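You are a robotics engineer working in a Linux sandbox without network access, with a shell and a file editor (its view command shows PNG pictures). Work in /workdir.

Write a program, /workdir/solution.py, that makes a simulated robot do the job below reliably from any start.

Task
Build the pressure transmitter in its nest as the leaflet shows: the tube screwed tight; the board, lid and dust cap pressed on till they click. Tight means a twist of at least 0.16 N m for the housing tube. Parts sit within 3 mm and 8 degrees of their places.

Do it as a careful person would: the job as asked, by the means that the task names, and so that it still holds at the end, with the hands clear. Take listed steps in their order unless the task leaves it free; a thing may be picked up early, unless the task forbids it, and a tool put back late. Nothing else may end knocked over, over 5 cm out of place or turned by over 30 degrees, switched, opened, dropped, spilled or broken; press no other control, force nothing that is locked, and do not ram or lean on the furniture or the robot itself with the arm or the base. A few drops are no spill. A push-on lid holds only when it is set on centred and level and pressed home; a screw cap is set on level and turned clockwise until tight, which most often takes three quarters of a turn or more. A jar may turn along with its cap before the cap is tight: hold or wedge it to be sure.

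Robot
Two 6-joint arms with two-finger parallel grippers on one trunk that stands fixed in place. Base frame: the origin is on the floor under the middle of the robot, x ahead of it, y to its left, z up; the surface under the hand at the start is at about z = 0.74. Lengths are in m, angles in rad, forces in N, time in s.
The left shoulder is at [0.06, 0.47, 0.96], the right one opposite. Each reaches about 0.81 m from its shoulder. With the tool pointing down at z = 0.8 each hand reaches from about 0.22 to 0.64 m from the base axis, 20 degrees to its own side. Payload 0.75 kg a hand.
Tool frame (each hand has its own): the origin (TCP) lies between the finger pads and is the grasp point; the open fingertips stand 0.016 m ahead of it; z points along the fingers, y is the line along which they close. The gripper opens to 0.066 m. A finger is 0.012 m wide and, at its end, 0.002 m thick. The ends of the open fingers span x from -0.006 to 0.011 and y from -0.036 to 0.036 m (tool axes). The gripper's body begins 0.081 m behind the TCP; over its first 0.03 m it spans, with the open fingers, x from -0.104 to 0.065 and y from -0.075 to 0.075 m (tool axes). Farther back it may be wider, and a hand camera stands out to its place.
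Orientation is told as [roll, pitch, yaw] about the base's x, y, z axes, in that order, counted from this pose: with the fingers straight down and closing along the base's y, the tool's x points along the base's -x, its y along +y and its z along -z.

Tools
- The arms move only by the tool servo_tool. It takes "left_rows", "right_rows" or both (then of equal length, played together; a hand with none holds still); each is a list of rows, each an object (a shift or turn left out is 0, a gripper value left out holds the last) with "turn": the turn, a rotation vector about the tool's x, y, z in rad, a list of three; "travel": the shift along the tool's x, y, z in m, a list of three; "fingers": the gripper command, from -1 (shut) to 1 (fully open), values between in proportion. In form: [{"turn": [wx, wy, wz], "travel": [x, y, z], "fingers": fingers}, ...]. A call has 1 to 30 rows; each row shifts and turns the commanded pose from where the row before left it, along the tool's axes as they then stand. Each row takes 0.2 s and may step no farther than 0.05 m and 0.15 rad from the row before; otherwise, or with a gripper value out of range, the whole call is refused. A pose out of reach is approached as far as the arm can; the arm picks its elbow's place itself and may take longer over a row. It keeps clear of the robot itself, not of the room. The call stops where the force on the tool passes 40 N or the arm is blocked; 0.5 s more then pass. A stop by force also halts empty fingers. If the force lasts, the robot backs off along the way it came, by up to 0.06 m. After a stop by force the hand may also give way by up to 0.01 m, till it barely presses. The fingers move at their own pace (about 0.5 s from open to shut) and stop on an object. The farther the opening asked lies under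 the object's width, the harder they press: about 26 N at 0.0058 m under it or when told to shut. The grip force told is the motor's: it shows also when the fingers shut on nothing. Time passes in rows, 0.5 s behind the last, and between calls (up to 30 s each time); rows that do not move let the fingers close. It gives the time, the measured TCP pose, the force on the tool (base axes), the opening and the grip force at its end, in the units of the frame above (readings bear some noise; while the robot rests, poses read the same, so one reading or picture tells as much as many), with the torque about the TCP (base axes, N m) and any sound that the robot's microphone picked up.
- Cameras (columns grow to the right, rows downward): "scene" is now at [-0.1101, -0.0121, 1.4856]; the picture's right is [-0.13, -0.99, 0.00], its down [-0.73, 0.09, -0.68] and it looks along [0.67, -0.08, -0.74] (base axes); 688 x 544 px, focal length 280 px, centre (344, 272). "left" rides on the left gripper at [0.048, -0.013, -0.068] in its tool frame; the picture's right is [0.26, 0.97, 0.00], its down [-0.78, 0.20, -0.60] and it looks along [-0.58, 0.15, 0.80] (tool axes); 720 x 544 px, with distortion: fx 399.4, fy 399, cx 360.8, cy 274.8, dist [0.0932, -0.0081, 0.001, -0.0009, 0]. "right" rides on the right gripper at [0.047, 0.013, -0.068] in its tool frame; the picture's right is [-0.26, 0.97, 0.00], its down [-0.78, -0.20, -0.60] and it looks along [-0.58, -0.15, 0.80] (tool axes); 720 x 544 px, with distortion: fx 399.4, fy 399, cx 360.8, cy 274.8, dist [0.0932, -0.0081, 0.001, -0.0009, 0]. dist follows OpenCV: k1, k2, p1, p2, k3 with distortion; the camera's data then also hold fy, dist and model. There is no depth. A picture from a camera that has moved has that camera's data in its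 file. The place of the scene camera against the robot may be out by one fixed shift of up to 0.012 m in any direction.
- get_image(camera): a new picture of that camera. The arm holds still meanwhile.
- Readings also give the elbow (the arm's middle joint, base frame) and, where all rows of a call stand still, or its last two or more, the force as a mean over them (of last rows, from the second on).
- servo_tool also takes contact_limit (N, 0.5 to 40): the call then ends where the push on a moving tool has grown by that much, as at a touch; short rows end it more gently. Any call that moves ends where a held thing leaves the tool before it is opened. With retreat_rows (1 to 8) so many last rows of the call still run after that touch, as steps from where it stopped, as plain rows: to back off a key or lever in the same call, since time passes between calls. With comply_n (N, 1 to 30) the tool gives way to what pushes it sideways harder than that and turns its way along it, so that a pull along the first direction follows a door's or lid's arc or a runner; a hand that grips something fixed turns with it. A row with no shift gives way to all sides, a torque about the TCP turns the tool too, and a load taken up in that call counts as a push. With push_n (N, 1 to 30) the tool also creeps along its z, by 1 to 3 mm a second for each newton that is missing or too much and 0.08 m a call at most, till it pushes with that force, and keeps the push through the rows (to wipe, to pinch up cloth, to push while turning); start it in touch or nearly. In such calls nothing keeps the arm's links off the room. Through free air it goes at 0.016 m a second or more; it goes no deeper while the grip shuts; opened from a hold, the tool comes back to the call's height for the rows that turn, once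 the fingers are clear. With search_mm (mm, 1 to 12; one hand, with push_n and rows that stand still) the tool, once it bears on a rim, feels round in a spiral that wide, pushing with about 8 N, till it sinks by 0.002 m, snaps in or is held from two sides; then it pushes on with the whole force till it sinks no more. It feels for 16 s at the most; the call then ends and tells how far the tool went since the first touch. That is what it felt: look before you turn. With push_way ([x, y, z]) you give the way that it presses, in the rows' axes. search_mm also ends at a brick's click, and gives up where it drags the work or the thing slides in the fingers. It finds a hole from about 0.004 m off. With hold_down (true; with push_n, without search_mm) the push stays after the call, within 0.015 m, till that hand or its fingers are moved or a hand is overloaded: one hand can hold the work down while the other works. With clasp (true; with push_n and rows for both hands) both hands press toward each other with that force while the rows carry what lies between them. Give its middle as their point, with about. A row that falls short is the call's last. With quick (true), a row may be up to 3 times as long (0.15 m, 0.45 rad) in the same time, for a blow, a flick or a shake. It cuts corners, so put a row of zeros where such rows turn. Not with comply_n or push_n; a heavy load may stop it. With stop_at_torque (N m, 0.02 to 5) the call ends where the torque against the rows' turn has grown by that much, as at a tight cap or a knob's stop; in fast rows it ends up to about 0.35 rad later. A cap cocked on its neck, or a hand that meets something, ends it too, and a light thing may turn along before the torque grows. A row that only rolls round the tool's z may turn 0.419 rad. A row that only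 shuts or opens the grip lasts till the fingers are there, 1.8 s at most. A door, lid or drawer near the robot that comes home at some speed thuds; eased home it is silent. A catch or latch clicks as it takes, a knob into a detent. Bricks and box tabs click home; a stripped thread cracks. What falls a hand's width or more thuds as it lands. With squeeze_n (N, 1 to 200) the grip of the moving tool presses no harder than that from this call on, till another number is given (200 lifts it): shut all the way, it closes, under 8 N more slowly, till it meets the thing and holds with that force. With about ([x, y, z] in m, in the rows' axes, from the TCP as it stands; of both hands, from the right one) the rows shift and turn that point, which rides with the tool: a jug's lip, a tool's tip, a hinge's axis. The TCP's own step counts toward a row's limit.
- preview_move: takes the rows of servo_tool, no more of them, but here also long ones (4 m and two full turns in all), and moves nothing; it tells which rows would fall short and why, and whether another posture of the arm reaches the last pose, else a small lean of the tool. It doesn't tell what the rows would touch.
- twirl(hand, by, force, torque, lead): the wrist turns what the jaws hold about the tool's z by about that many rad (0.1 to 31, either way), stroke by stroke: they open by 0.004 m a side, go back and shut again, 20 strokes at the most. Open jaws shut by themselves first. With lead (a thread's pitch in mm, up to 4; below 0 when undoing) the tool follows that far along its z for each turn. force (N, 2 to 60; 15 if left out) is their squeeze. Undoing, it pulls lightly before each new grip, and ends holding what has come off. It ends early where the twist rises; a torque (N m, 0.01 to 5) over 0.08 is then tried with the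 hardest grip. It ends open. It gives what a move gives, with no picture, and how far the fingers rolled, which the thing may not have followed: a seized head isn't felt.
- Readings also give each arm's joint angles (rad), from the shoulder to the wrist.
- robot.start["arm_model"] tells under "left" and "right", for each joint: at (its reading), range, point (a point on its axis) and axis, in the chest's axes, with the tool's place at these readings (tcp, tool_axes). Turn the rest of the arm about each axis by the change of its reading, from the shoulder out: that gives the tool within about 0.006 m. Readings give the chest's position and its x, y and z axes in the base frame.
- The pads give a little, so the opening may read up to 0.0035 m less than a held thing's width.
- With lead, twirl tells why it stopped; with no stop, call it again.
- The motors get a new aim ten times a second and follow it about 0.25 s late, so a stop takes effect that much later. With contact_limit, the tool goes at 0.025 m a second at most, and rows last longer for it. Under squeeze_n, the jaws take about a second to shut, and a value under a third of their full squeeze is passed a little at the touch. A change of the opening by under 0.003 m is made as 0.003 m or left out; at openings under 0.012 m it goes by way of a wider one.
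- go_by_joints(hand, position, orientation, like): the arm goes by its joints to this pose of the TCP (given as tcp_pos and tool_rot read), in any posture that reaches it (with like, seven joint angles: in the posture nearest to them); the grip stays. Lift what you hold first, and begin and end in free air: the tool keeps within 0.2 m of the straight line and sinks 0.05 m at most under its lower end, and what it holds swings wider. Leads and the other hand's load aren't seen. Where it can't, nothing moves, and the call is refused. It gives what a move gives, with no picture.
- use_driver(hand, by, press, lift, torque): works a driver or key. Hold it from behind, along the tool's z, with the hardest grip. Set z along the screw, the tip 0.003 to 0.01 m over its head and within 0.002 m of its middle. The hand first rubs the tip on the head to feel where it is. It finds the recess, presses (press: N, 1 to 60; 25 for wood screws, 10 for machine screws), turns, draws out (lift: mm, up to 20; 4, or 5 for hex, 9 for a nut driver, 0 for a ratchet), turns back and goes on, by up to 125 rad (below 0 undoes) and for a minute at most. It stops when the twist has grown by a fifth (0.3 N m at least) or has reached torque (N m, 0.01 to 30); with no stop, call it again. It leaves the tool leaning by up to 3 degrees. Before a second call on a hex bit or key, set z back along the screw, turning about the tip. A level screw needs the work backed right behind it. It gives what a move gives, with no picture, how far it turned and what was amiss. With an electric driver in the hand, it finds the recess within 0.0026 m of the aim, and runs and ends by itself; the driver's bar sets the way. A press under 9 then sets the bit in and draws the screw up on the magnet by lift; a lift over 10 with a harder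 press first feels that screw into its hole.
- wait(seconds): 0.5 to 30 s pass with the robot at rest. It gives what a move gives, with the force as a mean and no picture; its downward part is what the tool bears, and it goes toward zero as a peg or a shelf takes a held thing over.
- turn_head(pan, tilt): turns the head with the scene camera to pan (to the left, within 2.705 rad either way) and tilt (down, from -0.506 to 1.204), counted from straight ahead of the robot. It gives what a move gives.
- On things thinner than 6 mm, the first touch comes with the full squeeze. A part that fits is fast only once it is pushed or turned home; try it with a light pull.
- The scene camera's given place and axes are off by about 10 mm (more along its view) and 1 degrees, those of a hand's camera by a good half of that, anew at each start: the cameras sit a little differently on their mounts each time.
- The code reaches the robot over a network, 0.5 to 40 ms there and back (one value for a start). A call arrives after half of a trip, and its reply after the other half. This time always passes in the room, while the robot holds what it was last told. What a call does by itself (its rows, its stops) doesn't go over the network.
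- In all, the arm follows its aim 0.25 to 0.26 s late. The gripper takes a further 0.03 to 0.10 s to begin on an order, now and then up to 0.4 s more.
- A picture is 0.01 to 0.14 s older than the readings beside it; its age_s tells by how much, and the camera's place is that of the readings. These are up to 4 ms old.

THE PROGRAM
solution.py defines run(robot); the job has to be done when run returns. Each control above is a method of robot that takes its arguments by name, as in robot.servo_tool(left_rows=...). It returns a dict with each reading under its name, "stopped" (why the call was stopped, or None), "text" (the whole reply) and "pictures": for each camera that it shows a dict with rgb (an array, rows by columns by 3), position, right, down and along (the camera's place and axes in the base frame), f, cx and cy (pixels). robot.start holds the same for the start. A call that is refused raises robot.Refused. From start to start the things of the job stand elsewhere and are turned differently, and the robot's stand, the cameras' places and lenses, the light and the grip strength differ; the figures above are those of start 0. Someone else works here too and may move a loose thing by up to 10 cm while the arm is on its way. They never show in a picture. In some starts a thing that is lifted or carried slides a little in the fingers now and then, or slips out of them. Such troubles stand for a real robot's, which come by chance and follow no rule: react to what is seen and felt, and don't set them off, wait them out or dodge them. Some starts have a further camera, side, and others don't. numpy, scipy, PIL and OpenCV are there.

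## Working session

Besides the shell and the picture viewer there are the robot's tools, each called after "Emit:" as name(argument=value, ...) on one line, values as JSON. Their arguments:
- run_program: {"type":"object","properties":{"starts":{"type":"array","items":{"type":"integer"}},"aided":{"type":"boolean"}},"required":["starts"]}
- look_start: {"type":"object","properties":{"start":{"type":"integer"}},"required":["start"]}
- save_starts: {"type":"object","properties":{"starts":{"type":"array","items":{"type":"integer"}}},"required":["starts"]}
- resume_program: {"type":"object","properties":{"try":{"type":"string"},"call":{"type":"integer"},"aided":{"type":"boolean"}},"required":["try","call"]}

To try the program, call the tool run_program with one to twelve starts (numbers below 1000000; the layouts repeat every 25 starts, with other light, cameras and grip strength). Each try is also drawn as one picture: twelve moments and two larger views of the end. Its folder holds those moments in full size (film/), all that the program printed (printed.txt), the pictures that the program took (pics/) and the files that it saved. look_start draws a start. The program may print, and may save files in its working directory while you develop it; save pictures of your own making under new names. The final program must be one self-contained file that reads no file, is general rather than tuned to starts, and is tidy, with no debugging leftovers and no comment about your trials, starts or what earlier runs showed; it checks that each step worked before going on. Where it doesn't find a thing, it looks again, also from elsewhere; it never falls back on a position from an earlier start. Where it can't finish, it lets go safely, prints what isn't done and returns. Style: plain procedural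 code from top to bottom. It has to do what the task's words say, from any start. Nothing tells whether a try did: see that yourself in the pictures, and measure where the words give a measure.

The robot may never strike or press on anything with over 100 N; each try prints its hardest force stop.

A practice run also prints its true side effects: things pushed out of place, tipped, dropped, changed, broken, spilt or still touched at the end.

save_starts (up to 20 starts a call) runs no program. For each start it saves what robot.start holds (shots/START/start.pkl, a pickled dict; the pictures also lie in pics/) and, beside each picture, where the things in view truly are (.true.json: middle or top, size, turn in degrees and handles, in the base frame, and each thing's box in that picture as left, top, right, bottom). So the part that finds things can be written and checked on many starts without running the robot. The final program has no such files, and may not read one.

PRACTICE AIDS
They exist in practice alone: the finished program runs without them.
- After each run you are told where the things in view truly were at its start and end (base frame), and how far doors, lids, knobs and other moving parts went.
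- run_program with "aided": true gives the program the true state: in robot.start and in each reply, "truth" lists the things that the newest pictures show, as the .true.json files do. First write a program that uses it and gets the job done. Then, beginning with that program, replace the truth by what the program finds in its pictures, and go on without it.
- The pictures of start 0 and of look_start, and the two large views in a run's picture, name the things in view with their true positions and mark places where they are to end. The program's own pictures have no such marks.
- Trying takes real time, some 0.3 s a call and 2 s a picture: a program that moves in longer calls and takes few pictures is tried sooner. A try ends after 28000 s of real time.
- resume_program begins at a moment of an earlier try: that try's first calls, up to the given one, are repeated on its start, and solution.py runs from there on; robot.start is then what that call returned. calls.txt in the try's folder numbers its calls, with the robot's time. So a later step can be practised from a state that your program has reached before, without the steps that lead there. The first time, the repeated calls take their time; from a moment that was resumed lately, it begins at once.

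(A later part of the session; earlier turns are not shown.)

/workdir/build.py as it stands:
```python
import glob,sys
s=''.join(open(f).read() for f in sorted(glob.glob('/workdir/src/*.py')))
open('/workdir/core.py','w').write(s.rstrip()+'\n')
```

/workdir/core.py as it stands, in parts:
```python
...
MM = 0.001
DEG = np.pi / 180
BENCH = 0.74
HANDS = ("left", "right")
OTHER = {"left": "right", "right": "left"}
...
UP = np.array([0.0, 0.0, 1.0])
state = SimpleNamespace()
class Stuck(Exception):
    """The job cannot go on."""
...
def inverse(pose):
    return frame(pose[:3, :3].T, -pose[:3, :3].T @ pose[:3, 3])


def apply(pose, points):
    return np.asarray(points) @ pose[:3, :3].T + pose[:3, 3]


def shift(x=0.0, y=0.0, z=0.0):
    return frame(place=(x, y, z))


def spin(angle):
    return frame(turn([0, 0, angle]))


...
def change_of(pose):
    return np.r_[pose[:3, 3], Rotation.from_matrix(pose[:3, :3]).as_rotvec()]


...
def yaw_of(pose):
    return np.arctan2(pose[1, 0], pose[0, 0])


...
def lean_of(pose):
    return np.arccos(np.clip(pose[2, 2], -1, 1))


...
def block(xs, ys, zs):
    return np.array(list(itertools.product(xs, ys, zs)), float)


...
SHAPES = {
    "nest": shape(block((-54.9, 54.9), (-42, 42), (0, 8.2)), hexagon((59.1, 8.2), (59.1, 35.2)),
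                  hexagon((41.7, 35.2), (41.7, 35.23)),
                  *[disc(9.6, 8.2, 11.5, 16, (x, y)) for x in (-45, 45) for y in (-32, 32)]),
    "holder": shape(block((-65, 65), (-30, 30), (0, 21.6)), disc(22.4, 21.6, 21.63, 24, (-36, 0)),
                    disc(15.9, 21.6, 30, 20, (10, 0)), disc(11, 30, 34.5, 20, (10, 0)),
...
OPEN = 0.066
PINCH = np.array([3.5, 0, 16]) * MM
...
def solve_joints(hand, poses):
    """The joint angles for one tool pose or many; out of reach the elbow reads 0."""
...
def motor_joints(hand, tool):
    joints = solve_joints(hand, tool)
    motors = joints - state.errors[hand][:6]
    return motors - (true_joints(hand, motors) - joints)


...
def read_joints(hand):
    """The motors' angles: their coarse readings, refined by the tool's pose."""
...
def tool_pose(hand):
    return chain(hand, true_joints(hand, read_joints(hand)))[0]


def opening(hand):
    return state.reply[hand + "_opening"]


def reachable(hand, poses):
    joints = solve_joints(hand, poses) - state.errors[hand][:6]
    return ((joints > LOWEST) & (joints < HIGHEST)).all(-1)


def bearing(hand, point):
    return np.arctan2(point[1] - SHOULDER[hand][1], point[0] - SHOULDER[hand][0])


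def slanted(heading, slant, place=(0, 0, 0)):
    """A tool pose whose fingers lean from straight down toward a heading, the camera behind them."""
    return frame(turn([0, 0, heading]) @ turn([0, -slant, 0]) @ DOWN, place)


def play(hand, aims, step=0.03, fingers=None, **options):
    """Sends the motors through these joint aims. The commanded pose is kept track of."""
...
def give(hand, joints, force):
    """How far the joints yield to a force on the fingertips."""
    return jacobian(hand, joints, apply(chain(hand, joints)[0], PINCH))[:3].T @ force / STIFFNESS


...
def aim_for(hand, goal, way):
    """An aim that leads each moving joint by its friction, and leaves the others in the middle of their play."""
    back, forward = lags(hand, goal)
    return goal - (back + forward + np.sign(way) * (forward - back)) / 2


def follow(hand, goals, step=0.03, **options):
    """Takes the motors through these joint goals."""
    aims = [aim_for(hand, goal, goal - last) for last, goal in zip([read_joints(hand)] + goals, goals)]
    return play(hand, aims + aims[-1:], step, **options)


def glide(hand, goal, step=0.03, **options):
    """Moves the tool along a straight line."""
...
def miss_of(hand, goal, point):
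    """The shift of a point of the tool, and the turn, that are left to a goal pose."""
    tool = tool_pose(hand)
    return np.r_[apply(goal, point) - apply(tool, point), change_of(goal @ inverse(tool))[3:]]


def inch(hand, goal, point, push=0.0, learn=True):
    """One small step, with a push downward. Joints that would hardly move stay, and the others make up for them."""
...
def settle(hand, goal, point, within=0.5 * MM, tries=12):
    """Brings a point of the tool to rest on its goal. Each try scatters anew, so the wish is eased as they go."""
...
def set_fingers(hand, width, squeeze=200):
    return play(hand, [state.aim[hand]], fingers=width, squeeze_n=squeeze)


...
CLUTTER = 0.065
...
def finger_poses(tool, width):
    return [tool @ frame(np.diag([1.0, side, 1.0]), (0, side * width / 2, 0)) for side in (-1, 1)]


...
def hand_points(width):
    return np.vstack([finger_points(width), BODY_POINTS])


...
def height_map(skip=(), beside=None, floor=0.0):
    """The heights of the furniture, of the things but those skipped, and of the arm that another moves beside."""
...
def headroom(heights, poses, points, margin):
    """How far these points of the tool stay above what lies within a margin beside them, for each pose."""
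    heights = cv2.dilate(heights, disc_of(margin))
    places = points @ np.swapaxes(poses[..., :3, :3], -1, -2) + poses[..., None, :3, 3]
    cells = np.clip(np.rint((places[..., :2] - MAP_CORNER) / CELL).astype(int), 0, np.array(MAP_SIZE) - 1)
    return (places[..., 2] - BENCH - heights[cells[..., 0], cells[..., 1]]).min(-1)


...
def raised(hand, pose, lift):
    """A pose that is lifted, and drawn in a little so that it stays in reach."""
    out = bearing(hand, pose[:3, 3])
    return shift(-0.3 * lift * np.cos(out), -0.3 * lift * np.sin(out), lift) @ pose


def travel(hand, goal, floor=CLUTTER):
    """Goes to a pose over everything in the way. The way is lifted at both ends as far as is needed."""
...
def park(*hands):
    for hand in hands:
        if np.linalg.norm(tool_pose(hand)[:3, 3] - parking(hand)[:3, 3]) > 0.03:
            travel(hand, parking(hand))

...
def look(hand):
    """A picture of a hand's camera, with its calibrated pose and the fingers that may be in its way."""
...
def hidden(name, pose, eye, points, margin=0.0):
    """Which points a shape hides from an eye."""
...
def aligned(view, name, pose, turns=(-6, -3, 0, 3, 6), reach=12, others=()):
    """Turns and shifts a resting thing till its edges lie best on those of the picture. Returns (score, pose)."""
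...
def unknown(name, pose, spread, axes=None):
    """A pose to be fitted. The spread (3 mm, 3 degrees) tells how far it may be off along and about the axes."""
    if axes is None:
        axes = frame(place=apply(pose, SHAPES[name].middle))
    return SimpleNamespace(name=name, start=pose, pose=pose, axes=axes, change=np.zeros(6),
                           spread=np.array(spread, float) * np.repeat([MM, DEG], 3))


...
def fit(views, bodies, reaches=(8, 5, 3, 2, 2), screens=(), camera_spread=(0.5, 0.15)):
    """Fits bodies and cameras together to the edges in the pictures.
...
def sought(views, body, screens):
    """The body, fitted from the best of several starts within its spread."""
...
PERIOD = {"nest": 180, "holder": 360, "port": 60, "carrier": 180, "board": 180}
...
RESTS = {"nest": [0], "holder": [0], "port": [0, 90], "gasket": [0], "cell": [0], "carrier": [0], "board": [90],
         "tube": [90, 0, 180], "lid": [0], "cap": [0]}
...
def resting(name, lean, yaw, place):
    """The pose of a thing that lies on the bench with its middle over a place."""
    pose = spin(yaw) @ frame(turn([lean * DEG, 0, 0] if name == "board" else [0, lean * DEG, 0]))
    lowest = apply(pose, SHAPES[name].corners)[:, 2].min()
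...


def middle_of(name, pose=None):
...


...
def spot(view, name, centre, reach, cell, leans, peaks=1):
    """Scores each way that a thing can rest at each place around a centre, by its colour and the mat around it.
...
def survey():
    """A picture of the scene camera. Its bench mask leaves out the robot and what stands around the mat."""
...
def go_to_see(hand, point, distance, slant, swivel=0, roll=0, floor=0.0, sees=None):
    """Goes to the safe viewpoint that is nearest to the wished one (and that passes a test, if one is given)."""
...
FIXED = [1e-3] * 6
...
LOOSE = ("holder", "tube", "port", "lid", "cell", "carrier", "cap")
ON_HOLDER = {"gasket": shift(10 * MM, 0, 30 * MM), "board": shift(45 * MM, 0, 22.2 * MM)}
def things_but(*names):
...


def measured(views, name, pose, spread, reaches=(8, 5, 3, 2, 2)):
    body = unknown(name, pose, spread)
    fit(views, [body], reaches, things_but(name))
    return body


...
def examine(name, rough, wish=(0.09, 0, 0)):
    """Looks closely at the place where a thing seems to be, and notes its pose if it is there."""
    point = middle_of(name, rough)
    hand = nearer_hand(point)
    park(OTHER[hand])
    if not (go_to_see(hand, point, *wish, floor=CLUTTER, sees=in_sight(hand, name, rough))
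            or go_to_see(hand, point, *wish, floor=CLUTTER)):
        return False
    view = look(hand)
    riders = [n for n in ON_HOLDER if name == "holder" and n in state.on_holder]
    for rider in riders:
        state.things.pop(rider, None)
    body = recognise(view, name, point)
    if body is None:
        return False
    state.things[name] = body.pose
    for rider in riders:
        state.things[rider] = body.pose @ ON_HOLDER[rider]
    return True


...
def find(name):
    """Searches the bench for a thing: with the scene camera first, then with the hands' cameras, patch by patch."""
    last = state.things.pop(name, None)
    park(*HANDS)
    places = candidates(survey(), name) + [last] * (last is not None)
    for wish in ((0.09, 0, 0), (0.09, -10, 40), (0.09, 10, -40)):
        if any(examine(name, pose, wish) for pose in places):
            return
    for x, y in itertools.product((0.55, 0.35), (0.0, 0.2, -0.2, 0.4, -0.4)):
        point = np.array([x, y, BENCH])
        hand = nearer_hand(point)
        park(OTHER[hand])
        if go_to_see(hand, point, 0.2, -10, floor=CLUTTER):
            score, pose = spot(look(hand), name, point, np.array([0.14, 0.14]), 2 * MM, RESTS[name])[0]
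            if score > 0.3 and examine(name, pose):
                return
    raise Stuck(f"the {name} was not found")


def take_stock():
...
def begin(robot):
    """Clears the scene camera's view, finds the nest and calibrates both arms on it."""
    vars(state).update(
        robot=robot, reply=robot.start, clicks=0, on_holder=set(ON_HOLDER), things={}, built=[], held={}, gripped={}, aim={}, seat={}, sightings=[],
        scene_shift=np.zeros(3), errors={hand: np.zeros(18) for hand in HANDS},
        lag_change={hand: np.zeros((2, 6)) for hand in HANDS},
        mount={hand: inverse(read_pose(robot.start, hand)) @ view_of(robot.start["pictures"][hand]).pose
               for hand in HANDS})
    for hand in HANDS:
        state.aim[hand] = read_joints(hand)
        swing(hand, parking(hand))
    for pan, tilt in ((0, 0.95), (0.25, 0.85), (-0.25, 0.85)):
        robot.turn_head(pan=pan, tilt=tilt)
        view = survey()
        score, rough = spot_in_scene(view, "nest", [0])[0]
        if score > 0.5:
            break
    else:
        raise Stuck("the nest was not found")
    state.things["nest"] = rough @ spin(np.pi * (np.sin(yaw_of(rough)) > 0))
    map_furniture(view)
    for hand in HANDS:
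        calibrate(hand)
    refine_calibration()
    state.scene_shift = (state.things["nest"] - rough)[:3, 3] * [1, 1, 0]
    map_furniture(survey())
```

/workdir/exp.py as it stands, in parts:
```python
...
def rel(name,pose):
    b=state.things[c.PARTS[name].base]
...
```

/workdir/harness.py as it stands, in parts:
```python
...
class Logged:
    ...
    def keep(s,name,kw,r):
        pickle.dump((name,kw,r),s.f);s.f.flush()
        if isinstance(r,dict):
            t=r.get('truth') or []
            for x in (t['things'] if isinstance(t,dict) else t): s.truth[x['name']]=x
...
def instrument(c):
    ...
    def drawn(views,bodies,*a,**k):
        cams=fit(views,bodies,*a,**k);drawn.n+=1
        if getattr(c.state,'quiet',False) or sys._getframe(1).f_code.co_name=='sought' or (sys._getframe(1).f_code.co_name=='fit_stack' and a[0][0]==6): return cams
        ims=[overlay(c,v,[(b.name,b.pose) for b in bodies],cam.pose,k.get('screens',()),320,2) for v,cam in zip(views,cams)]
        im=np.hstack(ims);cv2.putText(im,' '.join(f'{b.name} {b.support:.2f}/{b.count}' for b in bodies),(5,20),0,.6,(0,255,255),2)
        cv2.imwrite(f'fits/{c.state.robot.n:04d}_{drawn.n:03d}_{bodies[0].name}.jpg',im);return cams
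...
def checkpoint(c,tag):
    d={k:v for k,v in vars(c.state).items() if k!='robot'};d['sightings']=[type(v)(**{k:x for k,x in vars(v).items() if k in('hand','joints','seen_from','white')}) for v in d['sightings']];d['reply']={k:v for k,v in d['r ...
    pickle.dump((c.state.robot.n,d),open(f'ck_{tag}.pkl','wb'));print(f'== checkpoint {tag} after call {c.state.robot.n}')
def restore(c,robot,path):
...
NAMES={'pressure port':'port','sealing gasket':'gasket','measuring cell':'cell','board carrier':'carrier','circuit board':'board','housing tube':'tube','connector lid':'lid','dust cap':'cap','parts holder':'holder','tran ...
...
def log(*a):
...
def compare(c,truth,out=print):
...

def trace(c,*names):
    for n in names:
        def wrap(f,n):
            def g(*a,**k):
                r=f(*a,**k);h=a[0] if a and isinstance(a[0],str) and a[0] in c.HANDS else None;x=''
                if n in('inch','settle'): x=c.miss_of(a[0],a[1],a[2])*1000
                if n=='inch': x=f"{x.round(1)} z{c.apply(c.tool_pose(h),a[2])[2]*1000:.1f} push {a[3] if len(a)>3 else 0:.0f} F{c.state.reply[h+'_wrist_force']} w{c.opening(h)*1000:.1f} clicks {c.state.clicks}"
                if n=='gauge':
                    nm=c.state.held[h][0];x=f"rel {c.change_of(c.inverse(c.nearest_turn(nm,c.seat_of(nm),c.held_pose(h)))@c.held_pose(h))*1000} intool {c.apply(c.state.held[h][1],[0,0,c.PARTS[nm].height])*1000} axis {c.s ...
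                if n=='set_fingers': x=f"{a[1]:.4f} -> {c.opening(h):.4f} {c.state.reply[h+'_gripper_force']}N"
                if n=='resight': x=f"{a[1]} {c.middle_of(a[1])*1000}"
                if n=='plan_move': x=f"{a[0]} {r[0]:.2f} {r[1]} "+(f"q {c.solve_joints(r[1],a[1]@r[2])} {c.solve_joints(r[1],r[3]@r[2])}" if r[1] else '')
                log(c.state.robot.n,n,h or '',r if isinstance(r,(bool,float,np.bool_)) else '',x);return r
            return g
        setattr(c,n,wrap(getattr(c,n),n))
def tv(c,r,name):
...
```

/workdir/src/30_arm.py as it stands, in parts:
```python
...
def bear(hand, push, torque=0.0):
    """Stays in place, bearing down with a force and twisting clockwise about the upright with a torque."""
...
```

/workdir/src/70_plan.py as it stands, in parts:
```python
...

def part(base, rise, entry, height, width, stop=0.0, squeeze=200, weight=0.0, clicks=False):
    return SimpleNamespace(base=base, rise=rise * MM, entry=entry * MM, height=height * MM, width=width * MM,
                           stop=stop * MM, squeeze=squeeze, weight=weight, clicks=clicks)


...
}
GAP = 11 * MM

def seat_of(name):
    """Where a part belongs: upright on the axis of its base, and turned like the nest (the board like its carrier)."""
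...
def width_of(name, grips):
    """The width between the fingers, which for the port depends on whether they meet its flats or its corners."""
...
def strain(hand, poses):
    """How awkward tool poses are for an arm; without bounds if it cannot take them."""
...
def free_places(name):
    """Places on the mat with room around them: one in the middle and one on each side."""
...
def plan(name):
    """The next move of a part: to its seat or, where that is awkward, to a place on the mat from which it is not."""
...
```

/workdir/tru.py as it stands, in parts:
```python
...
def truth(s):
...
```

```bash
cd /workdir && python3 - <<'EOF'
import re
p='src/70_plan.py';s=open(p).read()
a=s.index('def part(');b=s.index('GAP = 11')
s=s[:a]+'''def part(base, rise, entry, near, height, width, stop=0.0, squeeze=200, weight=0.0, clicks=False):
    return SimpleNamespace(base=base, rise=rise * MM, entry=entry * MM, near=near * MM, height=height * MM,
                           width=width * MM, stop=stop * MM, squeeze=squeeze, weight=weight, clicks=clicks)


# In the leaflet's order. Each part sits on its base, its foot this much higher (rise), and is clear of the stack when
# lifted by its entry. It is gripped at a height, across a width, and lowered to so far above its seat (stop); the stack
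# guides it once it is near that.
PARTS = {
    "port": part("nest", rise=10.5, entry=25, near=5, height=28, width=41, weight=2.5),
    "gasket": part("port", rise=44.1, entry=8, near=2, height=0.5, width=22, stop=2, squeeze=3),
    "cell": part("port", rise=48.8, entry=4, near=2, height=6, width=26),
    "carrier": part("cell", rise=7, entry=7, near=3, height=5.5, width=32),
    "board": part("carrier", rise=11, entry=14, near=4.5, height=25, width=1.6, clicks=True),
    "tube": part("port", rise=34.2, entry=71, near=2.5, height=46, width=40, stop=4.5, weight=2.0),
    "lid": part("tube", rise=73.1, entry=7, near=4, height=11, width=40, clicks=True),
    "cap": part("lid", rise=17, entry=12, near=4.5, height=7, width=17.5, squeeze=15, clicks=True),
}
'''+s[b:]
open(p,'w').write(s)

p='src/60_find.py';s=open(p).read()
s=s.replace('''    """Looks closely at the place where a thing seems to be, and notes its pose if it is there."""''','''    """Looks closely at the place where a thing seems to be. If it is there, notes its pose and returns the view."""''')
s=s.replace('''            or go_to_see(hand, point, *wish, floor=CLUTTER)):
        return False''','''            or go_to_see(hand, point, *wish, floor=CLUTTER)):
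        return None''')
s=s.replace('''    if body is None:
        return False
    state.things[name] = body.pose
    for rider in riders:
        state.things[rider] = body.pose @ ON_HOLDER[rider]
    return True
''','''    if body:
        state.things[name] = body.pose
    for rider in riders if name in state.things else ():
        state.things[rider] = state.things[name] @ ON_HOLDER[rider]
    return body and view
''')
s=s.replace('''        if any(examine(name, pose, wish) for pose in places):
            return
''','''        for pose in places:
            if view := examine(name, pose, wish):
                return view
''')
s=s.replace('''            if score > 0.3 and examine(name, pose):
                return
''','''            if score > 0.3 and (view := examine(name, pose)):
                return view
''')
s+='''

def check_bench():
    """Makes sure by the scene camera that the loose things are still where they were, and follows any that is not."""
    park(*HANDS)
    view = survey()
    for name in [name for name in LOOSE if name not in state.built]:
        lean = min(RESTS[name], key=lambda rest: abs(rest * DEG - lean_of(state.things[name])))
        score = spot(view, name, middle_of(name), np.array([0.018, 0.018]), 3 * MM, [lean])[0][0]
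        if score < 0.3 and on_bench(name) and not examine(name, state.things[name]):
            find(name)
'''
s=s.replace('''def measured(views''','''def on_bench(name):
    return apply(state.things[name], SHAPES[name].corners)[:, 2].min() < BENCH + 5 * MM


def measured(views''')
open(p,'w').write(s)
EOF
cat > src/80_handle.py <<'EOF'

# ---------------------------------------------------------------- picking up and setting down

def nearest_turn(name, goal, pose):
    """The goal, turned about its axis as near to a pose as the part's symmetry allows."""
    turned = change_of(inverse(goal) @ pose)[5]
    return goal @ spin(turned - (wrap(turned, PERIOD[name] * DEG) if name in PERIOD else 0))


def top_of(name):
    return apply(state.things[name], SHAPES[name].corners)[:, 2].max()


def resight(view, name):
    """Measures a resting part again from close by. Tells whether it is still there."""
    if name in state.on_holder:
        holder = sought([view], unknown("holder", state.things["holder"], (3, 3, 2, 0.4, 0.4, 2)), things_but("holder"))
        if holder.support < 0.5:
            return False
        state.things["holder"] = holder.pose
        for rider in state.on_holder:
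            state.things[rider] = holder.pose @ ON_HOLDER[rider]
        body = measured([view], name, state.things[name], (0.7, 0.7, 0.3, 1, 1, 1.5), (4, 3, 2, 2))
    else:
        pose = state.things[name]
        if on_bench(name):
            pose = shift(z=BENCH - apply(pose, SHAPES[name].corners)[:, 2].min()) @ pose
        pose = aligned(view, name, pose, (0,), 16, things_but(name))[1]
        turns = name in PERIOD or lean_of(pose) > 0.1
        body = sought([view], unknown(name, pose, (2, 2, 1, 0.5, 0.5, 3 * turns + 0.01)), things_but(name))
    if body.support < 0.35 or body.count < 30:
        return False
    state.things[name] = body.pose
    return True


def check_hold(hand):
    if abs(opening(hand) - state.gripped[hand]) > max(2.5 * MM, 0.25 * state.gripped[hand]):
        raise Lost


def held_pose(hand):
    return tool_pose(hand) @ state.held[hand][1]


def pick(hand, name, grip):
    """Measures a part from above and from close by, takes it with a grip and lifts it."""
    def above():
        tool = state.things[name] @ grip
        return shift(z=top_of(name) + 12 * MM - apply(tool, PINCH)[2]) @ tool

    def clear(tool, width):
        return reachable(hand, tool) and headroom(heights, tool, hand_points(width), 5 * MM) > 4 * MM

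    width, heights = width_of(name, grip), height_map((name,))
    wide = min(OPEN, width + 0.036)
    wide = wide if clear(above(), wide) else width + GAP
    start = next((tool for tool in (above() @ shift(z=-0.035), shift(z=0.02) @ above()) if clear(tool, wide)), above())
    park(OTHER[hand])
    set_fingers(hand, wide)
    if not (travel(hand, start) and resight(look(hand), name)
            and glide(hand, above(), 0.01) and resight(look(hand), name)):
        raise Lost
    set_fingers(hand, width + GAP)
    goal = state.things[name] @ grip
    if not (settle(hand, above()) and glide(hand, shift(z=2 * MM) @ goal, 0.008)
            and settle(hand, goal, within=0.5 * MM)):
        raise Lost
    set_fingers(hand, 0, PARTS[name].squeeze)
    if not -4.5 * MM < opening(hand) - width < 2 * MM:
        raise Lost
    tool = tool_pose(hand)
    in_tool = inverse(tool) @ state.things.pop(name)
    in_tool[1, 3] -= apply(in_tool, [0, 0, PARTS[name].height])[1]
    state.held[hand], state.gripped[hand] = (name, in_tool), opening(hand)
    state.on_holder.discard(name)
    glide(hand, shift(z=0.03) @ tool, 0.006)
    check_hold(hand)


def carry(hand, pose):
    if not travel(hand, pose @ inverse(state.held[hand][1])):
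        raise Stuck(f"there is no free way for the {state.held[hand][0]}")
    check_hold(hand)


def lower(hand, goal, near):
    """Lowers the held part along the upright through a goal pose till it is there, or is held up near it, or clicks.

    Where it is held up higher, it is pushed lightly and moved round in a spiral. Returns the height that is left.
    """
    name, in_tool = state.held[hand]
    foot, tool = in_tool[:3, 3], goal @ inverse(in_tool)
    left = lowest = -miss_of(hand, tool, foot)[2]
    clicks, stalls, known = state.clicks, 0, state.lag_change[hand]
    while left > -1.5 * MM * (PARTS[name].stop == 0) + 0.4 * MM and state.clicks == clicks:
        if stalls >= (3 if left < near else 13):
            break
        aside = np.interp(stalls, (2, 3, 12), (0, 0.8 * MM, 2.5 * MM))
        step = shift(aside * np.cos(1.4 * stalls), aside * np.sin(1.4 * stalls), left - 2 * MM)
        if not inch(hand, step @ tool, foot, np.interp(stalls, (0, 1, 2, 12), (0, 0, 2, 5)), stalls == 0):
            break
        left = -miss_of(hand, tool, foot)[2]
        if left < lowest - 0.5 * MM:
            lowest, stalls, known = left, 0, state.lag_change[hand]
        else:
            stalls += 1
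            if stalls == 2:
                state.lag_change[hand] = known
    check_hold(hand)
    return left


def let_go(hand):
    """Opens the fingers and draws them up, clear of what they held."""
    name, lift = None, 0.04
    if hand in state.held:
        name = state.held[hand][0]
        state.things[name] = held_pose(hand)
        lift = max(top_of(name) + 15 * MM - apply(tool_pose(hand), PINCH)[2], 0.02)
        del state.held[hand]
    set_fingers(hand, min(OPEN, opening(hand) + GAP))
    glide(hand, raised(hand, tool_pose(hand), lift), 0.008)


def set_down(hand, goal):
    carry(hand, shift(z=0.03) @ goal)
    glide(hand, shift(z=8 * MM) @ goal @ inverse(state.held[hand][1]), 0.008)
    lower(hand, shift(z=-3 * MM) @ goal, 9 * MM)
    bear(hand, 0.5)
    let_go(hand)
EOF
cat > src/82_insert.py <<'EOF'

# ---------------------------------------------------------------- building the stack

def watch(worker, point):
    """Brings the other hand's camera to where it sees a point past the working hand."""
    hand, tool = OTHER[worker], tool_pose(worker)
    fingers = finger_poses(tool, opening(worker))
    points = point + block((-1, 1), (-1, 1), (-1, 0.3)) * 8 * MM
    across = np.arctan2(tool[1, 0], tool[0, 0]) - bearing(hand, point)

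    def sees(pose):
        eye = (pose @ state.mount[hand])[:3, 3]
        screens = [("finger", finger) for finger in fingers] + things_but("nest", *state.built)
        return np.any([hidden(name, place, eye, points) for name, place in screens], 0).mean() < 0.2

    set_fingers(hand, OPEN)
    swivel = np.clip(wrap(across, np.pi) / DEG, -15, 15)
    return (go_to_see(hand, point, 0.08, 32, swivel, floor=0.03, sees=sees)
            or go_to_see(hand, point, 0.08, 32, swivel, floor=0.03))


def fit_stack(views, body):
    """Fits a part together with the nest and the parts in it, which tie the cameras to each other."""
    shown = [name for name in state.built if name != body.name]
    stack = [unknown(name, state.things[name], (0.25, 0.25, 0.2, 0.01, 0.01, 1)) for name in shown]
    stack.append(unknown("nest", state.things["nest"], FIXED))
    around = things_but("nest", body.name, *shown)
    cameras = fit(views, stack, (6, 4, 3), around + [(body.name, body.pose)], (0.8, 0.25))
    views = [SimpleNamespace(**{**vars(view), "pose": camera.pose}) for view, camera in zip(views, cameras)]
    body = sought(views, body, things_but(body.name))
    fit(views, [body] + stack, (3, 2, 2), around, (0.4, 0.12))
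    for member in stack[:-1]:
        state.things[member.name] = member.pose
    return body


def gauge(hand):
    """Measures the held part against the stack with both cameras, and notes how it sits in the fingers."""
    name, in_tool = state.held[hand]
    views = [look(hand), look(OTHER[hand])]
    tool = views[0].tool
    axes = tool @ shift(*apply(in_tool, [0, 0, PARTS[name].height]))
    for spread in ((1.5, 0.5, 2, 1, 4, 1), (4, 1, 5, 3, 10, 3)):
        body = fit_stack(views, unknown(name, tool @ in_tool, spread, axes))
        if body.support > 0.45:
            state.held[hand] = name, inverse(tool) @ body.pose
            return True
    return False


def aim_of(hand, lift):
    """The pose that the held part is to have this far above its seat."""
    name = state.held[hand][0]
    return nearest_turn(name, shift(z=lift) @ seat_of(name), held_pose(hand))


def line_up(hand):
    """Holds the part just clear of the stack, correcting by the cameras till it hangs straight over its seat."""
    name, seen = state.held[hand][0], gauge(hand)
    for _ in range(4):
        in_tool = state.held[hand][1]
        settle(hand, aim_of(hand, PARTS[name].entry + 3 * MM) @ inverse(in_tool), in_tool[:3, 3])
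        check_hold(hand)
        seen = gauge(hand) or seen
        miss = change_of(inverse(aim_of(hand, 0)) @ held_pose(hand))
        if np.linalg.norm(miss[:2]) < 0.8 * MM and np.linalg.norm(miss[3:]) < 1.5 * DEG:
            break
    return seen


def press(hand, strongest):
    """Bears down harder and harder till something clicks."""
    clicks, start = state.clicks, tool_pose(hand)[2, 3]
    for push in np.arange(5, strongest + 1, 3):
        if state.clicks > clicks or start - tool_pose(hand)[2, 3] > 7 * MM or not bear(hand, push):
            break


def press_with_tips(hand, name):
    """Sets the shut fingertips on the top of a part and presses it home."""
    top = apply(state.things[name], [0, 0, SHAPES[name].corners[:, 2].max()])
    poses = np.array([slanted(bearing(hand, top), slant * DEG, top) @ shift(*-PINCH) @ shift(z=-1.5 * MM)
                      for slant in range(0, 50, 4)])
    tool = poses[strain(hand, poses).argmin()]
    park(OTHER[hand])
    set_fingers(hand, 0)
    if travel(hand, shift(z=0.015) @ tool) and settle(hand, shift(z=3 * MM) @ tool):
        for depth in (-1, 0.5, 2):
            inch(hand, shift(z=-depth * MM) @ tool, PINCH, learn=False)
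        press(hand, 35)
        bear(hand, 1)
    glide(hand, raised(hand, tool_pose(hand), 0.03), 0.008)


def insert(hand, goal):
    """Carries the held part over its seat, lines it up, lowers it and presses it if it has to click."""
    name, clicks = state.held[hand][0], state.clicks
    wanted = PARTS[name]
    carry(hand, shift(z=wanted.entry + 0.014) @ goal)
    if not watch(hand, goal[:3, 3] + min(0.06, wanted.entry + 5 * MM) * UP):
        raise Stuck(f"the other hand cannot watch the {name}")
    for _ in range(3):
        if not line_up(hand):
            break
        left = lower(hand, aim_of(hand, wanted.stop), wanted.near if wanted.clicks else 1.5 * MM)
        if left > wanted.near and gauge(hand):
            left = (held_pose(hand) - aim_of(hand, wanted.stop))[2, 3]
        if left < wanted.near or state.clicks > clicks:
            if wanted.clicks and state.clicks == clicks:
                press(hand, 29)
            if name != "gasket":
                bear(hand, 1)
            return let_go(hand)
        glide(hand, shift(z=wanted.entry + 6 * MM - left - wanted.stop) @ tool_pose(hand), 0.006)
    raise Lost


def inspect(name, rough):
    """Looks for a part on the stack with both cameras, and notes its pose if it is there."""
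    state.things[name] = rough
    point = middle_of(name) - 0.015 * UP
    for hand in sorted(HANDS, key=lambda hand: np.linalg.norm(tool_pose(hand)[:3, 3] - point)):
        set_fingers(hand, OPEN)
        go_to_see(hand, point, 0.09, 30, floor=0.03)
    views = [look(hand) for hand in HANDS]
    for spread in ((1, 1, 2, 2, 2, 2), (4, 4, 5, 8, 8, 8)):
        body = fit_stack(views, unknown(name, rough, spread))
        if body.support > 0.45 and body.count > 40:
            state.things[name] = body.pose
            return True
    return False


def seated(name, lift=0.0):
    """Whether a part is on its seat, or this far above it."""
    miss = change_of(inverse(nearest_turn(name, shift(z=lift) @ seat_of(name), state.things[name])) @ state.things[name])
    slack = 1.8 if name == "gasket" else 1
    return (np.linalg.norm(miss[:2]) < 2.3 * MM * slack and abs(miss[2]) < 1.6 * MM * slack
            and np.linalg.norm(miss[3:5]) < 4 * DEG * slack ** 2 and abs(miss[5]) < 5 * DEG)


def note_built(name):
    """Counts a part to the stack, upright and at the height of its seat."""
    pose = spin(yaw_of(state.things[name]))
    pose[:3, 3] = *middle_of(name)[:2], seat_of(name)[2, 3]
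    state.things[name] = pose
    state.built.append(name)
EOF
cat > src/85_screw.py <<'EOF'

# ---------------------------------------------------------------- screwing

TIGHT = 0.3


def plan_strokes():
    """The hand and the tool poses of one clockwise stroke about the tube's axis."""
    top, best = apply(seat_of("tube"), [0, 0, 0.066]), (np.inf, None, None)
    heights = height_map(("tube", *state.built))
    for hand, half, slant in itertools.product(HANDS, (70, 60, 45, 30), range(0, 50, 4)):
        poses = np.array([slanted(bearing(hand, top) + angle * DEG, slant * DEG, top) @ shift(*-PINCH)
                          for angle in range(half, -half - 1, -5)])
        cost = strain(hand, poses).mean() + 40 / half
        if cost < best[0] and headroom(heights, poses, hand_points(0.052), 10 * MM).min() > 5 * MM:
            best = cost, hand, poses
    if best[1] is None:
        raise Stuck("neither hand can turn the tube")
    return best[1:]


def twist(hand):
    """The clockwise torque with which the wrist turns the fingers."""
    return np.dot(state.reply[hand + "_torque"], -tool_pose(hand)[:3, 2])


def is_tight(hand):
    """Twists at a standstill and tells whether the tube bears that."""
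    for _ in range(4):
        before = tool_pose(hand)
        bear(hand, 4, 1.5 * TIGHT)
        if twist(hand) > TIGHT and abs(change_of(tool_pose(hand) @ inverse(before))[5]) < 2 * DEG:
            return True
    return False


def screw_tube():
    """Turns the tube stroke by stroke, bearing down on it, till it is tight."""
    hand, poses = plan_strokes()
    goals = [motor_joints(hand, pose) for pose in poses]
    aims = [aim_for(hand, goal, goal - last) + give(hand, goal, -3 * UP) for last, goal in zip(goals, goals[1:])]
    park(OTHER[hand])
    set_fingers(hand, 0.052)
    if not (travel(hand, raised(hand, poses[0], 0.035)) and glide(hand, poses[0], 0.008)):
        raise Stuck("there is no free way to the tube")
    tight = False
    for _ in range(int(6 * 72 / len(aims))):
        settle(hand, poses[0], within=1.5 * MM, tries=5)
        set_fingers(hand, 0)
        if abs(opening(hand) - PARTS["tube"].width) > 4 * MM:
            break
        tight = not play(hand, aims + aims[-1:], stop_at_torque=0.25) and is_tight(hand)
        if tight:
            bear(hand, 2)
            break
        set_fingers(hand, 0.052)
        turned = np.abs(np.array(goals) - read_joints(hand)).sum(1).argmin()
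        follow(hand, goals[turned::-3] + goals[:1])
    let_go(hand)
    return tight
EOF
python3 - <<'EOF'
p='/workdir/src/90_run.py';s=open(p).read()
s=s.replace('''        robot=robot, reply=robot.start, clicks=0, on_holder=set(ON_HOLDER), things={}, built=[], held={}, gripped={}, aim={}, seat={}, sightings=[],
        scene_shift=np.zeros(3), errors''','''        robot=robot, reply=robot.start, clicks=0, on_holder=set(ON_HOLDER), things={}, built=[], held={}, gripped={},
        aim={}, seat={}, sightings=[], scene_shift=np.zeros(3), errors''')
s=s.replace('''errors={hand: np.zeros(18) for hand in HANDS},
        lag''','''errors={hand: np.zeros(18) for hand in HANDS},
        lag''')
s+='''

def locate(name, last):
    """Finds a part that is not in the fingers: on the stack, on the holder, where it was last, or anywhere else."""
    if np.linalg.norm((last - seat_of(name))[:2, 3]) < 0.04:
        seat = nearest_turn(name, shift(z=PARTS[name].stop * (name == "tube")) @ seat_of(name), last)
        if inspect(name, seat):
            return
    state.things.pop(name, None)
    if name in ON_HOLDER:
        state.on_holder.add(name)
        if resight(examine("holder", state.things["holder"]) or find("holder"), name):
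            return
        state.on_holder.discard(name)
        del state.things[name]
    if not examine(name, resting(name, RESTS[name][0], 0, middle_of(name, last))):
        find(name)


def empty(hand):
    """Sets down what a hand still holds, on a free place of the mat, and opens the hand."""
    if hand in state.held and abs(opening(hand) - state.gripped[hand]) < 0.25 * state.gripped[hand]:
        name, pose = state.held[hand][0], held_pose(hand)
        lean = min({0, *RESTS[name]}, key=lambda rest: abs(rest * DEG - lean_of(pose)))
        rests = np.array([resting(name, lean, yaw * DEG, place) for place in free_places(name)
                          for yaw in range(0, 360, 15)])
        try:
            return set_down(hand, rests[strain(hand, rests @ inverse(state.held[hand][1])).argmin()])
        except Lost:
            pass
    let_go(hand)


def fasten(name, hand, clicks):
    """Finishes a part that is on the stack. Tells whether it is home."""
    if name == "tube":
        on_thread = seated(name, PARTS[name].stop) or seated(name, PARTS[name].stop / 2) or seated(name)
        return on_thread and screw_tube() and inspect(name, seat_of(name)) and seated(name)
    if PARTS[name].clicks and (seated(name) or seated(name, 2.5 * MM)):
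        for _ in range(2):
            if state.clicks == clicks:
                press_with_tips(hand, name)
                inspect(name, state.things[name])
        return state.clicks > clicks
    return seated(name)


def mount(name):
    """Brings a part onto the stack and checks it there; if it is lost or sits badly, it is taken up again."""
    for _ in range(8):
        check_bench()
        move, clicks = plan(name), state.clicks
        try:
            pick(move.hand, name, move.grip)
            (set_down if move.relay else insert)(move.hand, move.goal)
        except Lost:
            empty(move.hand)
        locate(name, state.things[name])
        if fasten(name, move.hand, clicks):
            return note_built(name)
    raise Stuck(f"the {name} would not go home")


def run(robot):
    try:
        begin(robot)
        take_stock()
        for name in PARTS:
            mount(name)
    except (Stuck, robot.Refused) as reason:
        print(f"Stopped: {reason}. Not done: {', '.join(name for name in PARTS if name not in state.built)}.")
        for hand in list(state.held):
            empty(hand)
    park(*HANDS)
'''
open(p,'w').write(s)

p='/workdir/harness.py';s=open(p).read()
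a=s.index('def trace(c');b=s.index('def tv(')
s=s[:a]+'''def rel(c,nm,pose):
    return (c.change_of(c.inverse(c.nearest_turn(nm,c.seat_of(nm),pose))@pose)*1000).round(1)
def truth_of(c,nm):
    for k,t in c.state.robot.truth.items():
        if NAMES.get(k)==nm: return f"TRUE {(np.array(t['centre'])*1000).round().astype(int)} yaw {t['yaw']} tilt {t['tilt']}"
    return ''
def trace(c,*names):
    for n in names:
        def wrap(f,n):
            def g(*a,**k):
                st=c.state;h=a[0] if a and isinstance(a[0],str) and a[0] in c.HANDS else None;x='';n0=st.robot.n
                try: r=f(*a,**k)
                except (c.Lost,c.Stuck) as e:
                    log(st.robot.n,n,h or '','RAISED',repr(e),f'w{c.opening(h)*1000:.1f}' if h else '');raise
                if n=='settle': x=f"{st.robot.n-n0} calls {(c.miss_of(a[0],a[1],a[2] if len(a)>2 else c.PINCH)*1000).round(1)}"
                if n=='inch': x=f"{(c.miss_of(a[0],a[1],a[2])*1000).round(1)} z{c.apply(c.tool_pose(h),a[2])[2]*1000:.1f} push {a[3] if len(a)>3 else 0:.0f} F{st.reply[h+'_wrist_force']} w{c.opening(h)*1000:.1f}"
                if n=='bear': x=f"{a[1:]} z{c.apply(c.tool_pose(h),c.PINCH)*1000} F{st.reply[h+'_wrist_force']} twist {c.twist(h):.2f} w{c.opening(h)*1000:.1f}"
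                if n=='lower': x=f"{st.robot.n-n0} calls left {r*1000:.1f}";
                if n=='gauge':
                    nm=st.held[h][0];x=f"rel {rel(c,nm,c.held_pose(h))} intool {c.apply(st.held[h][1],[0,0,c.PARTS[nm].height])*1000} axis {(st.held[h][1][:3,2]*1000).round()} sup {st.support:.2f}"
                if n=='fit_stack': st.support=r.support;return r
                if n=='inspect': x=f"{a[0]} rel {rel(c,a[0],st.things[a[0]])} sup {st.support:.2f} {truth_of(c,a[0])}"
                if n=='set_fingers':
                    if a[1]>0: return r
                    x=f"-> {c.opening(h)*1000:.1f} {st.reply[h+'_gripper_force']}N"
                if n in('resight','examine','find'):
                    nm=a[1] if n=='resight' else a[0];x=f"{nm} {bool(r)} "+(f"{c.middle_of(nm)*1000} lean {np.degrees(c.lean_of(st.things[nm])):.0f} " if nm in st.things else '')+truth_of(c,nm)
                if n=='plan': x=f"{a[0]} cost {r.cost:.2f} {r.hand} relay {r.relay} q {c.solve_joints(r.hand,st.things[a[0]]@r.grip)} {c.solve_joints(r.hand,r.goal@r.grip)}"
                if n in('travel','glide','play') and r: return r
                if n=='play': x=st.reply['stopped'][:110]
                if n in('fasten','note_built'): x=a[0]
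                log(st.robot.n,n,h or '',r if isinstance(r,(bool,np.bool_)) and n!='resight' else '',x)
                if n=='note_built': checkpoint(c,a[0])
                if n=='take_stock': compare(c,st.robot.truth,log);checkpoint(c,'stock')
                return r
            return g
        setattr(c,n,wrap(getattr(c,n),n))
ALL='inch settle bear lower gauge fit_stack inspect set_fingers resight examine find plan travel glide play watch pick line_up insert set_down empty press_with_tips is_tight screw_tube fasten note_built take_stock'.split()
'''+s[b:]
s=s.replace("print(f'== checkpoint {tag} after call {c.state.robot.n}')","log(f'== checkpoint {tag} after call {c.state.robot.n}')")
s=s.replace("or (sys._getframe(1).f_code.co_name=='fit_stack' and a[0][0]==6)","or (sys._getframe(1).f_code.co_name=='fit_stack' and a[0][0]==6) or sys._getframe(1).f_code.co_name=='place_camera'")
s=s.replace("""        pickle.dump((name,kw,r),s.f);s.f.flush()""","""        if isinstance(r,dict) and 'pictures' in r and name not in('get_image','start'): r={k:v for k,v in r.items() if k!='pictures'}
        pickle.dump((name,kw,r,),s.f);s.f.flush()""")
open(p,'w').write(s)
EOF
cat > full.py <<'EOF'
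import sys; sys.path.insert(0,'/workdir')
import core as c, harness as H, traceback, time, shutil
def run(robot):
    shutil.copy('/workdir/core.py','core_used.py')
    r=H.Logged(robot);c.state.robot=r;t=time.time()
    H.instrument(c);H.trace(c,*H.ALL)
    try: c.run(r)
    except Exception: H.log(traceback.format_exc());traceback.print_exc()
    H.log('END',c.state.built,r.n,'calls',round(time.time()-t),'s; clock',c.state.reply['clock'])
EOF
cp full.py solution.py; python3 build.py && python3 -c "import core" && df -h /workdir | tail -1; du -sh runs
```

```text
/dev/vda        252G  4.5G   77G   6% /
1.4G	runs
```

Emit:
run_program(starts=[0,1], aided=true)

```text
start 0: the program ran to its end; ended at 1071 s after 784 calls; force stops 0; side effects: none; picture: runs/031_start0/film.png
truly, at the start (base frame, m): pressure port middle [0.354, 0.103, 0.766], turned 108.0 degrees; sealing gasket middle [0.497, 0.217, 0.772], turned -84.0 degrees; measuring cell middle [0.35, 0.226, 0.747], turned -161.0 degrees; board carrier middle [0.388, -0.038, 0.752], turned 143.0 degrees; circuit board middle [0.501, 0.182, 0.781], turned -84.0 degrees; housing tube middle [0.398, -0.266, 0.761], turned 33.0 degrees; connector lid middle [0.479, -0.174, 0.754], turned -147.0 degrees; dust cap middle [0.555, -0.16, 0.748], turned -34.0 degrees; parts holder middle [0.496, 0.227, 0.757], turned -84.0 degrees
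truly, at the end (base frame, m): pressure port middle [0.45, 0.0, 0.777], turned 90.0 degrees; housing tube middle [0.45, 0.0, 0.825], turned -179.0 degrees; connector lid middle [0.45, 0.0, 0.873], turned -144.0 degrees; dust cap middle [0.45, 0.0, 0.883], turned -20.0 degrees; parts holder middle [0.497, 0.227, 0.757], turned -83.0 degrees

start 1: the program ran to its end; ended at 857 s after 591 calls; force stops 0; side effects: none; picture: runs/031_start1/film.png
truly, at the start (base frame, m): pressure port middle [0.543, 0.083, 0.766], turned -62.0 degrees; sealing gasket middle [0.438, 0.134, 0.772], turned -91.0 degrees; measuring cell middle [0.451, 0.256, 0.747], turned -76.0 degrees; board carrier middle [0.513, -0.044, 0.752], turned 55.0 degrees; circuit board middle [0.438, 0.099, 0.781], turned -91.0 degrees; housing tube middle [0.414, -0.259, 0.761], turned -66.0 degrees; connector lid middle [0.445, -0.16, 0.754], turned 113.0 degrees; dust cap middle [0.515, -0.115, 0.748], turned 138.0 degrees; parts holder middle [0.438, 0.144, 0.757], turned -91.0 degrees
truly, at the end (base frame, m): pressure port middle [0.45, 0.0, 0.777], turned -31.0 degrees; housing tube middle [0.45, 0.0, 0.825], turned -105.0 degrees; connector lid middle [0.45, 0.0, 0.873], turned 114.0 degrees; dust cap middle [0.45, 0.0, 0.883], turned 144.0 degrees; parts holder middle [0.441, 0.143, 0.757], turned -90.0 degrees
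```

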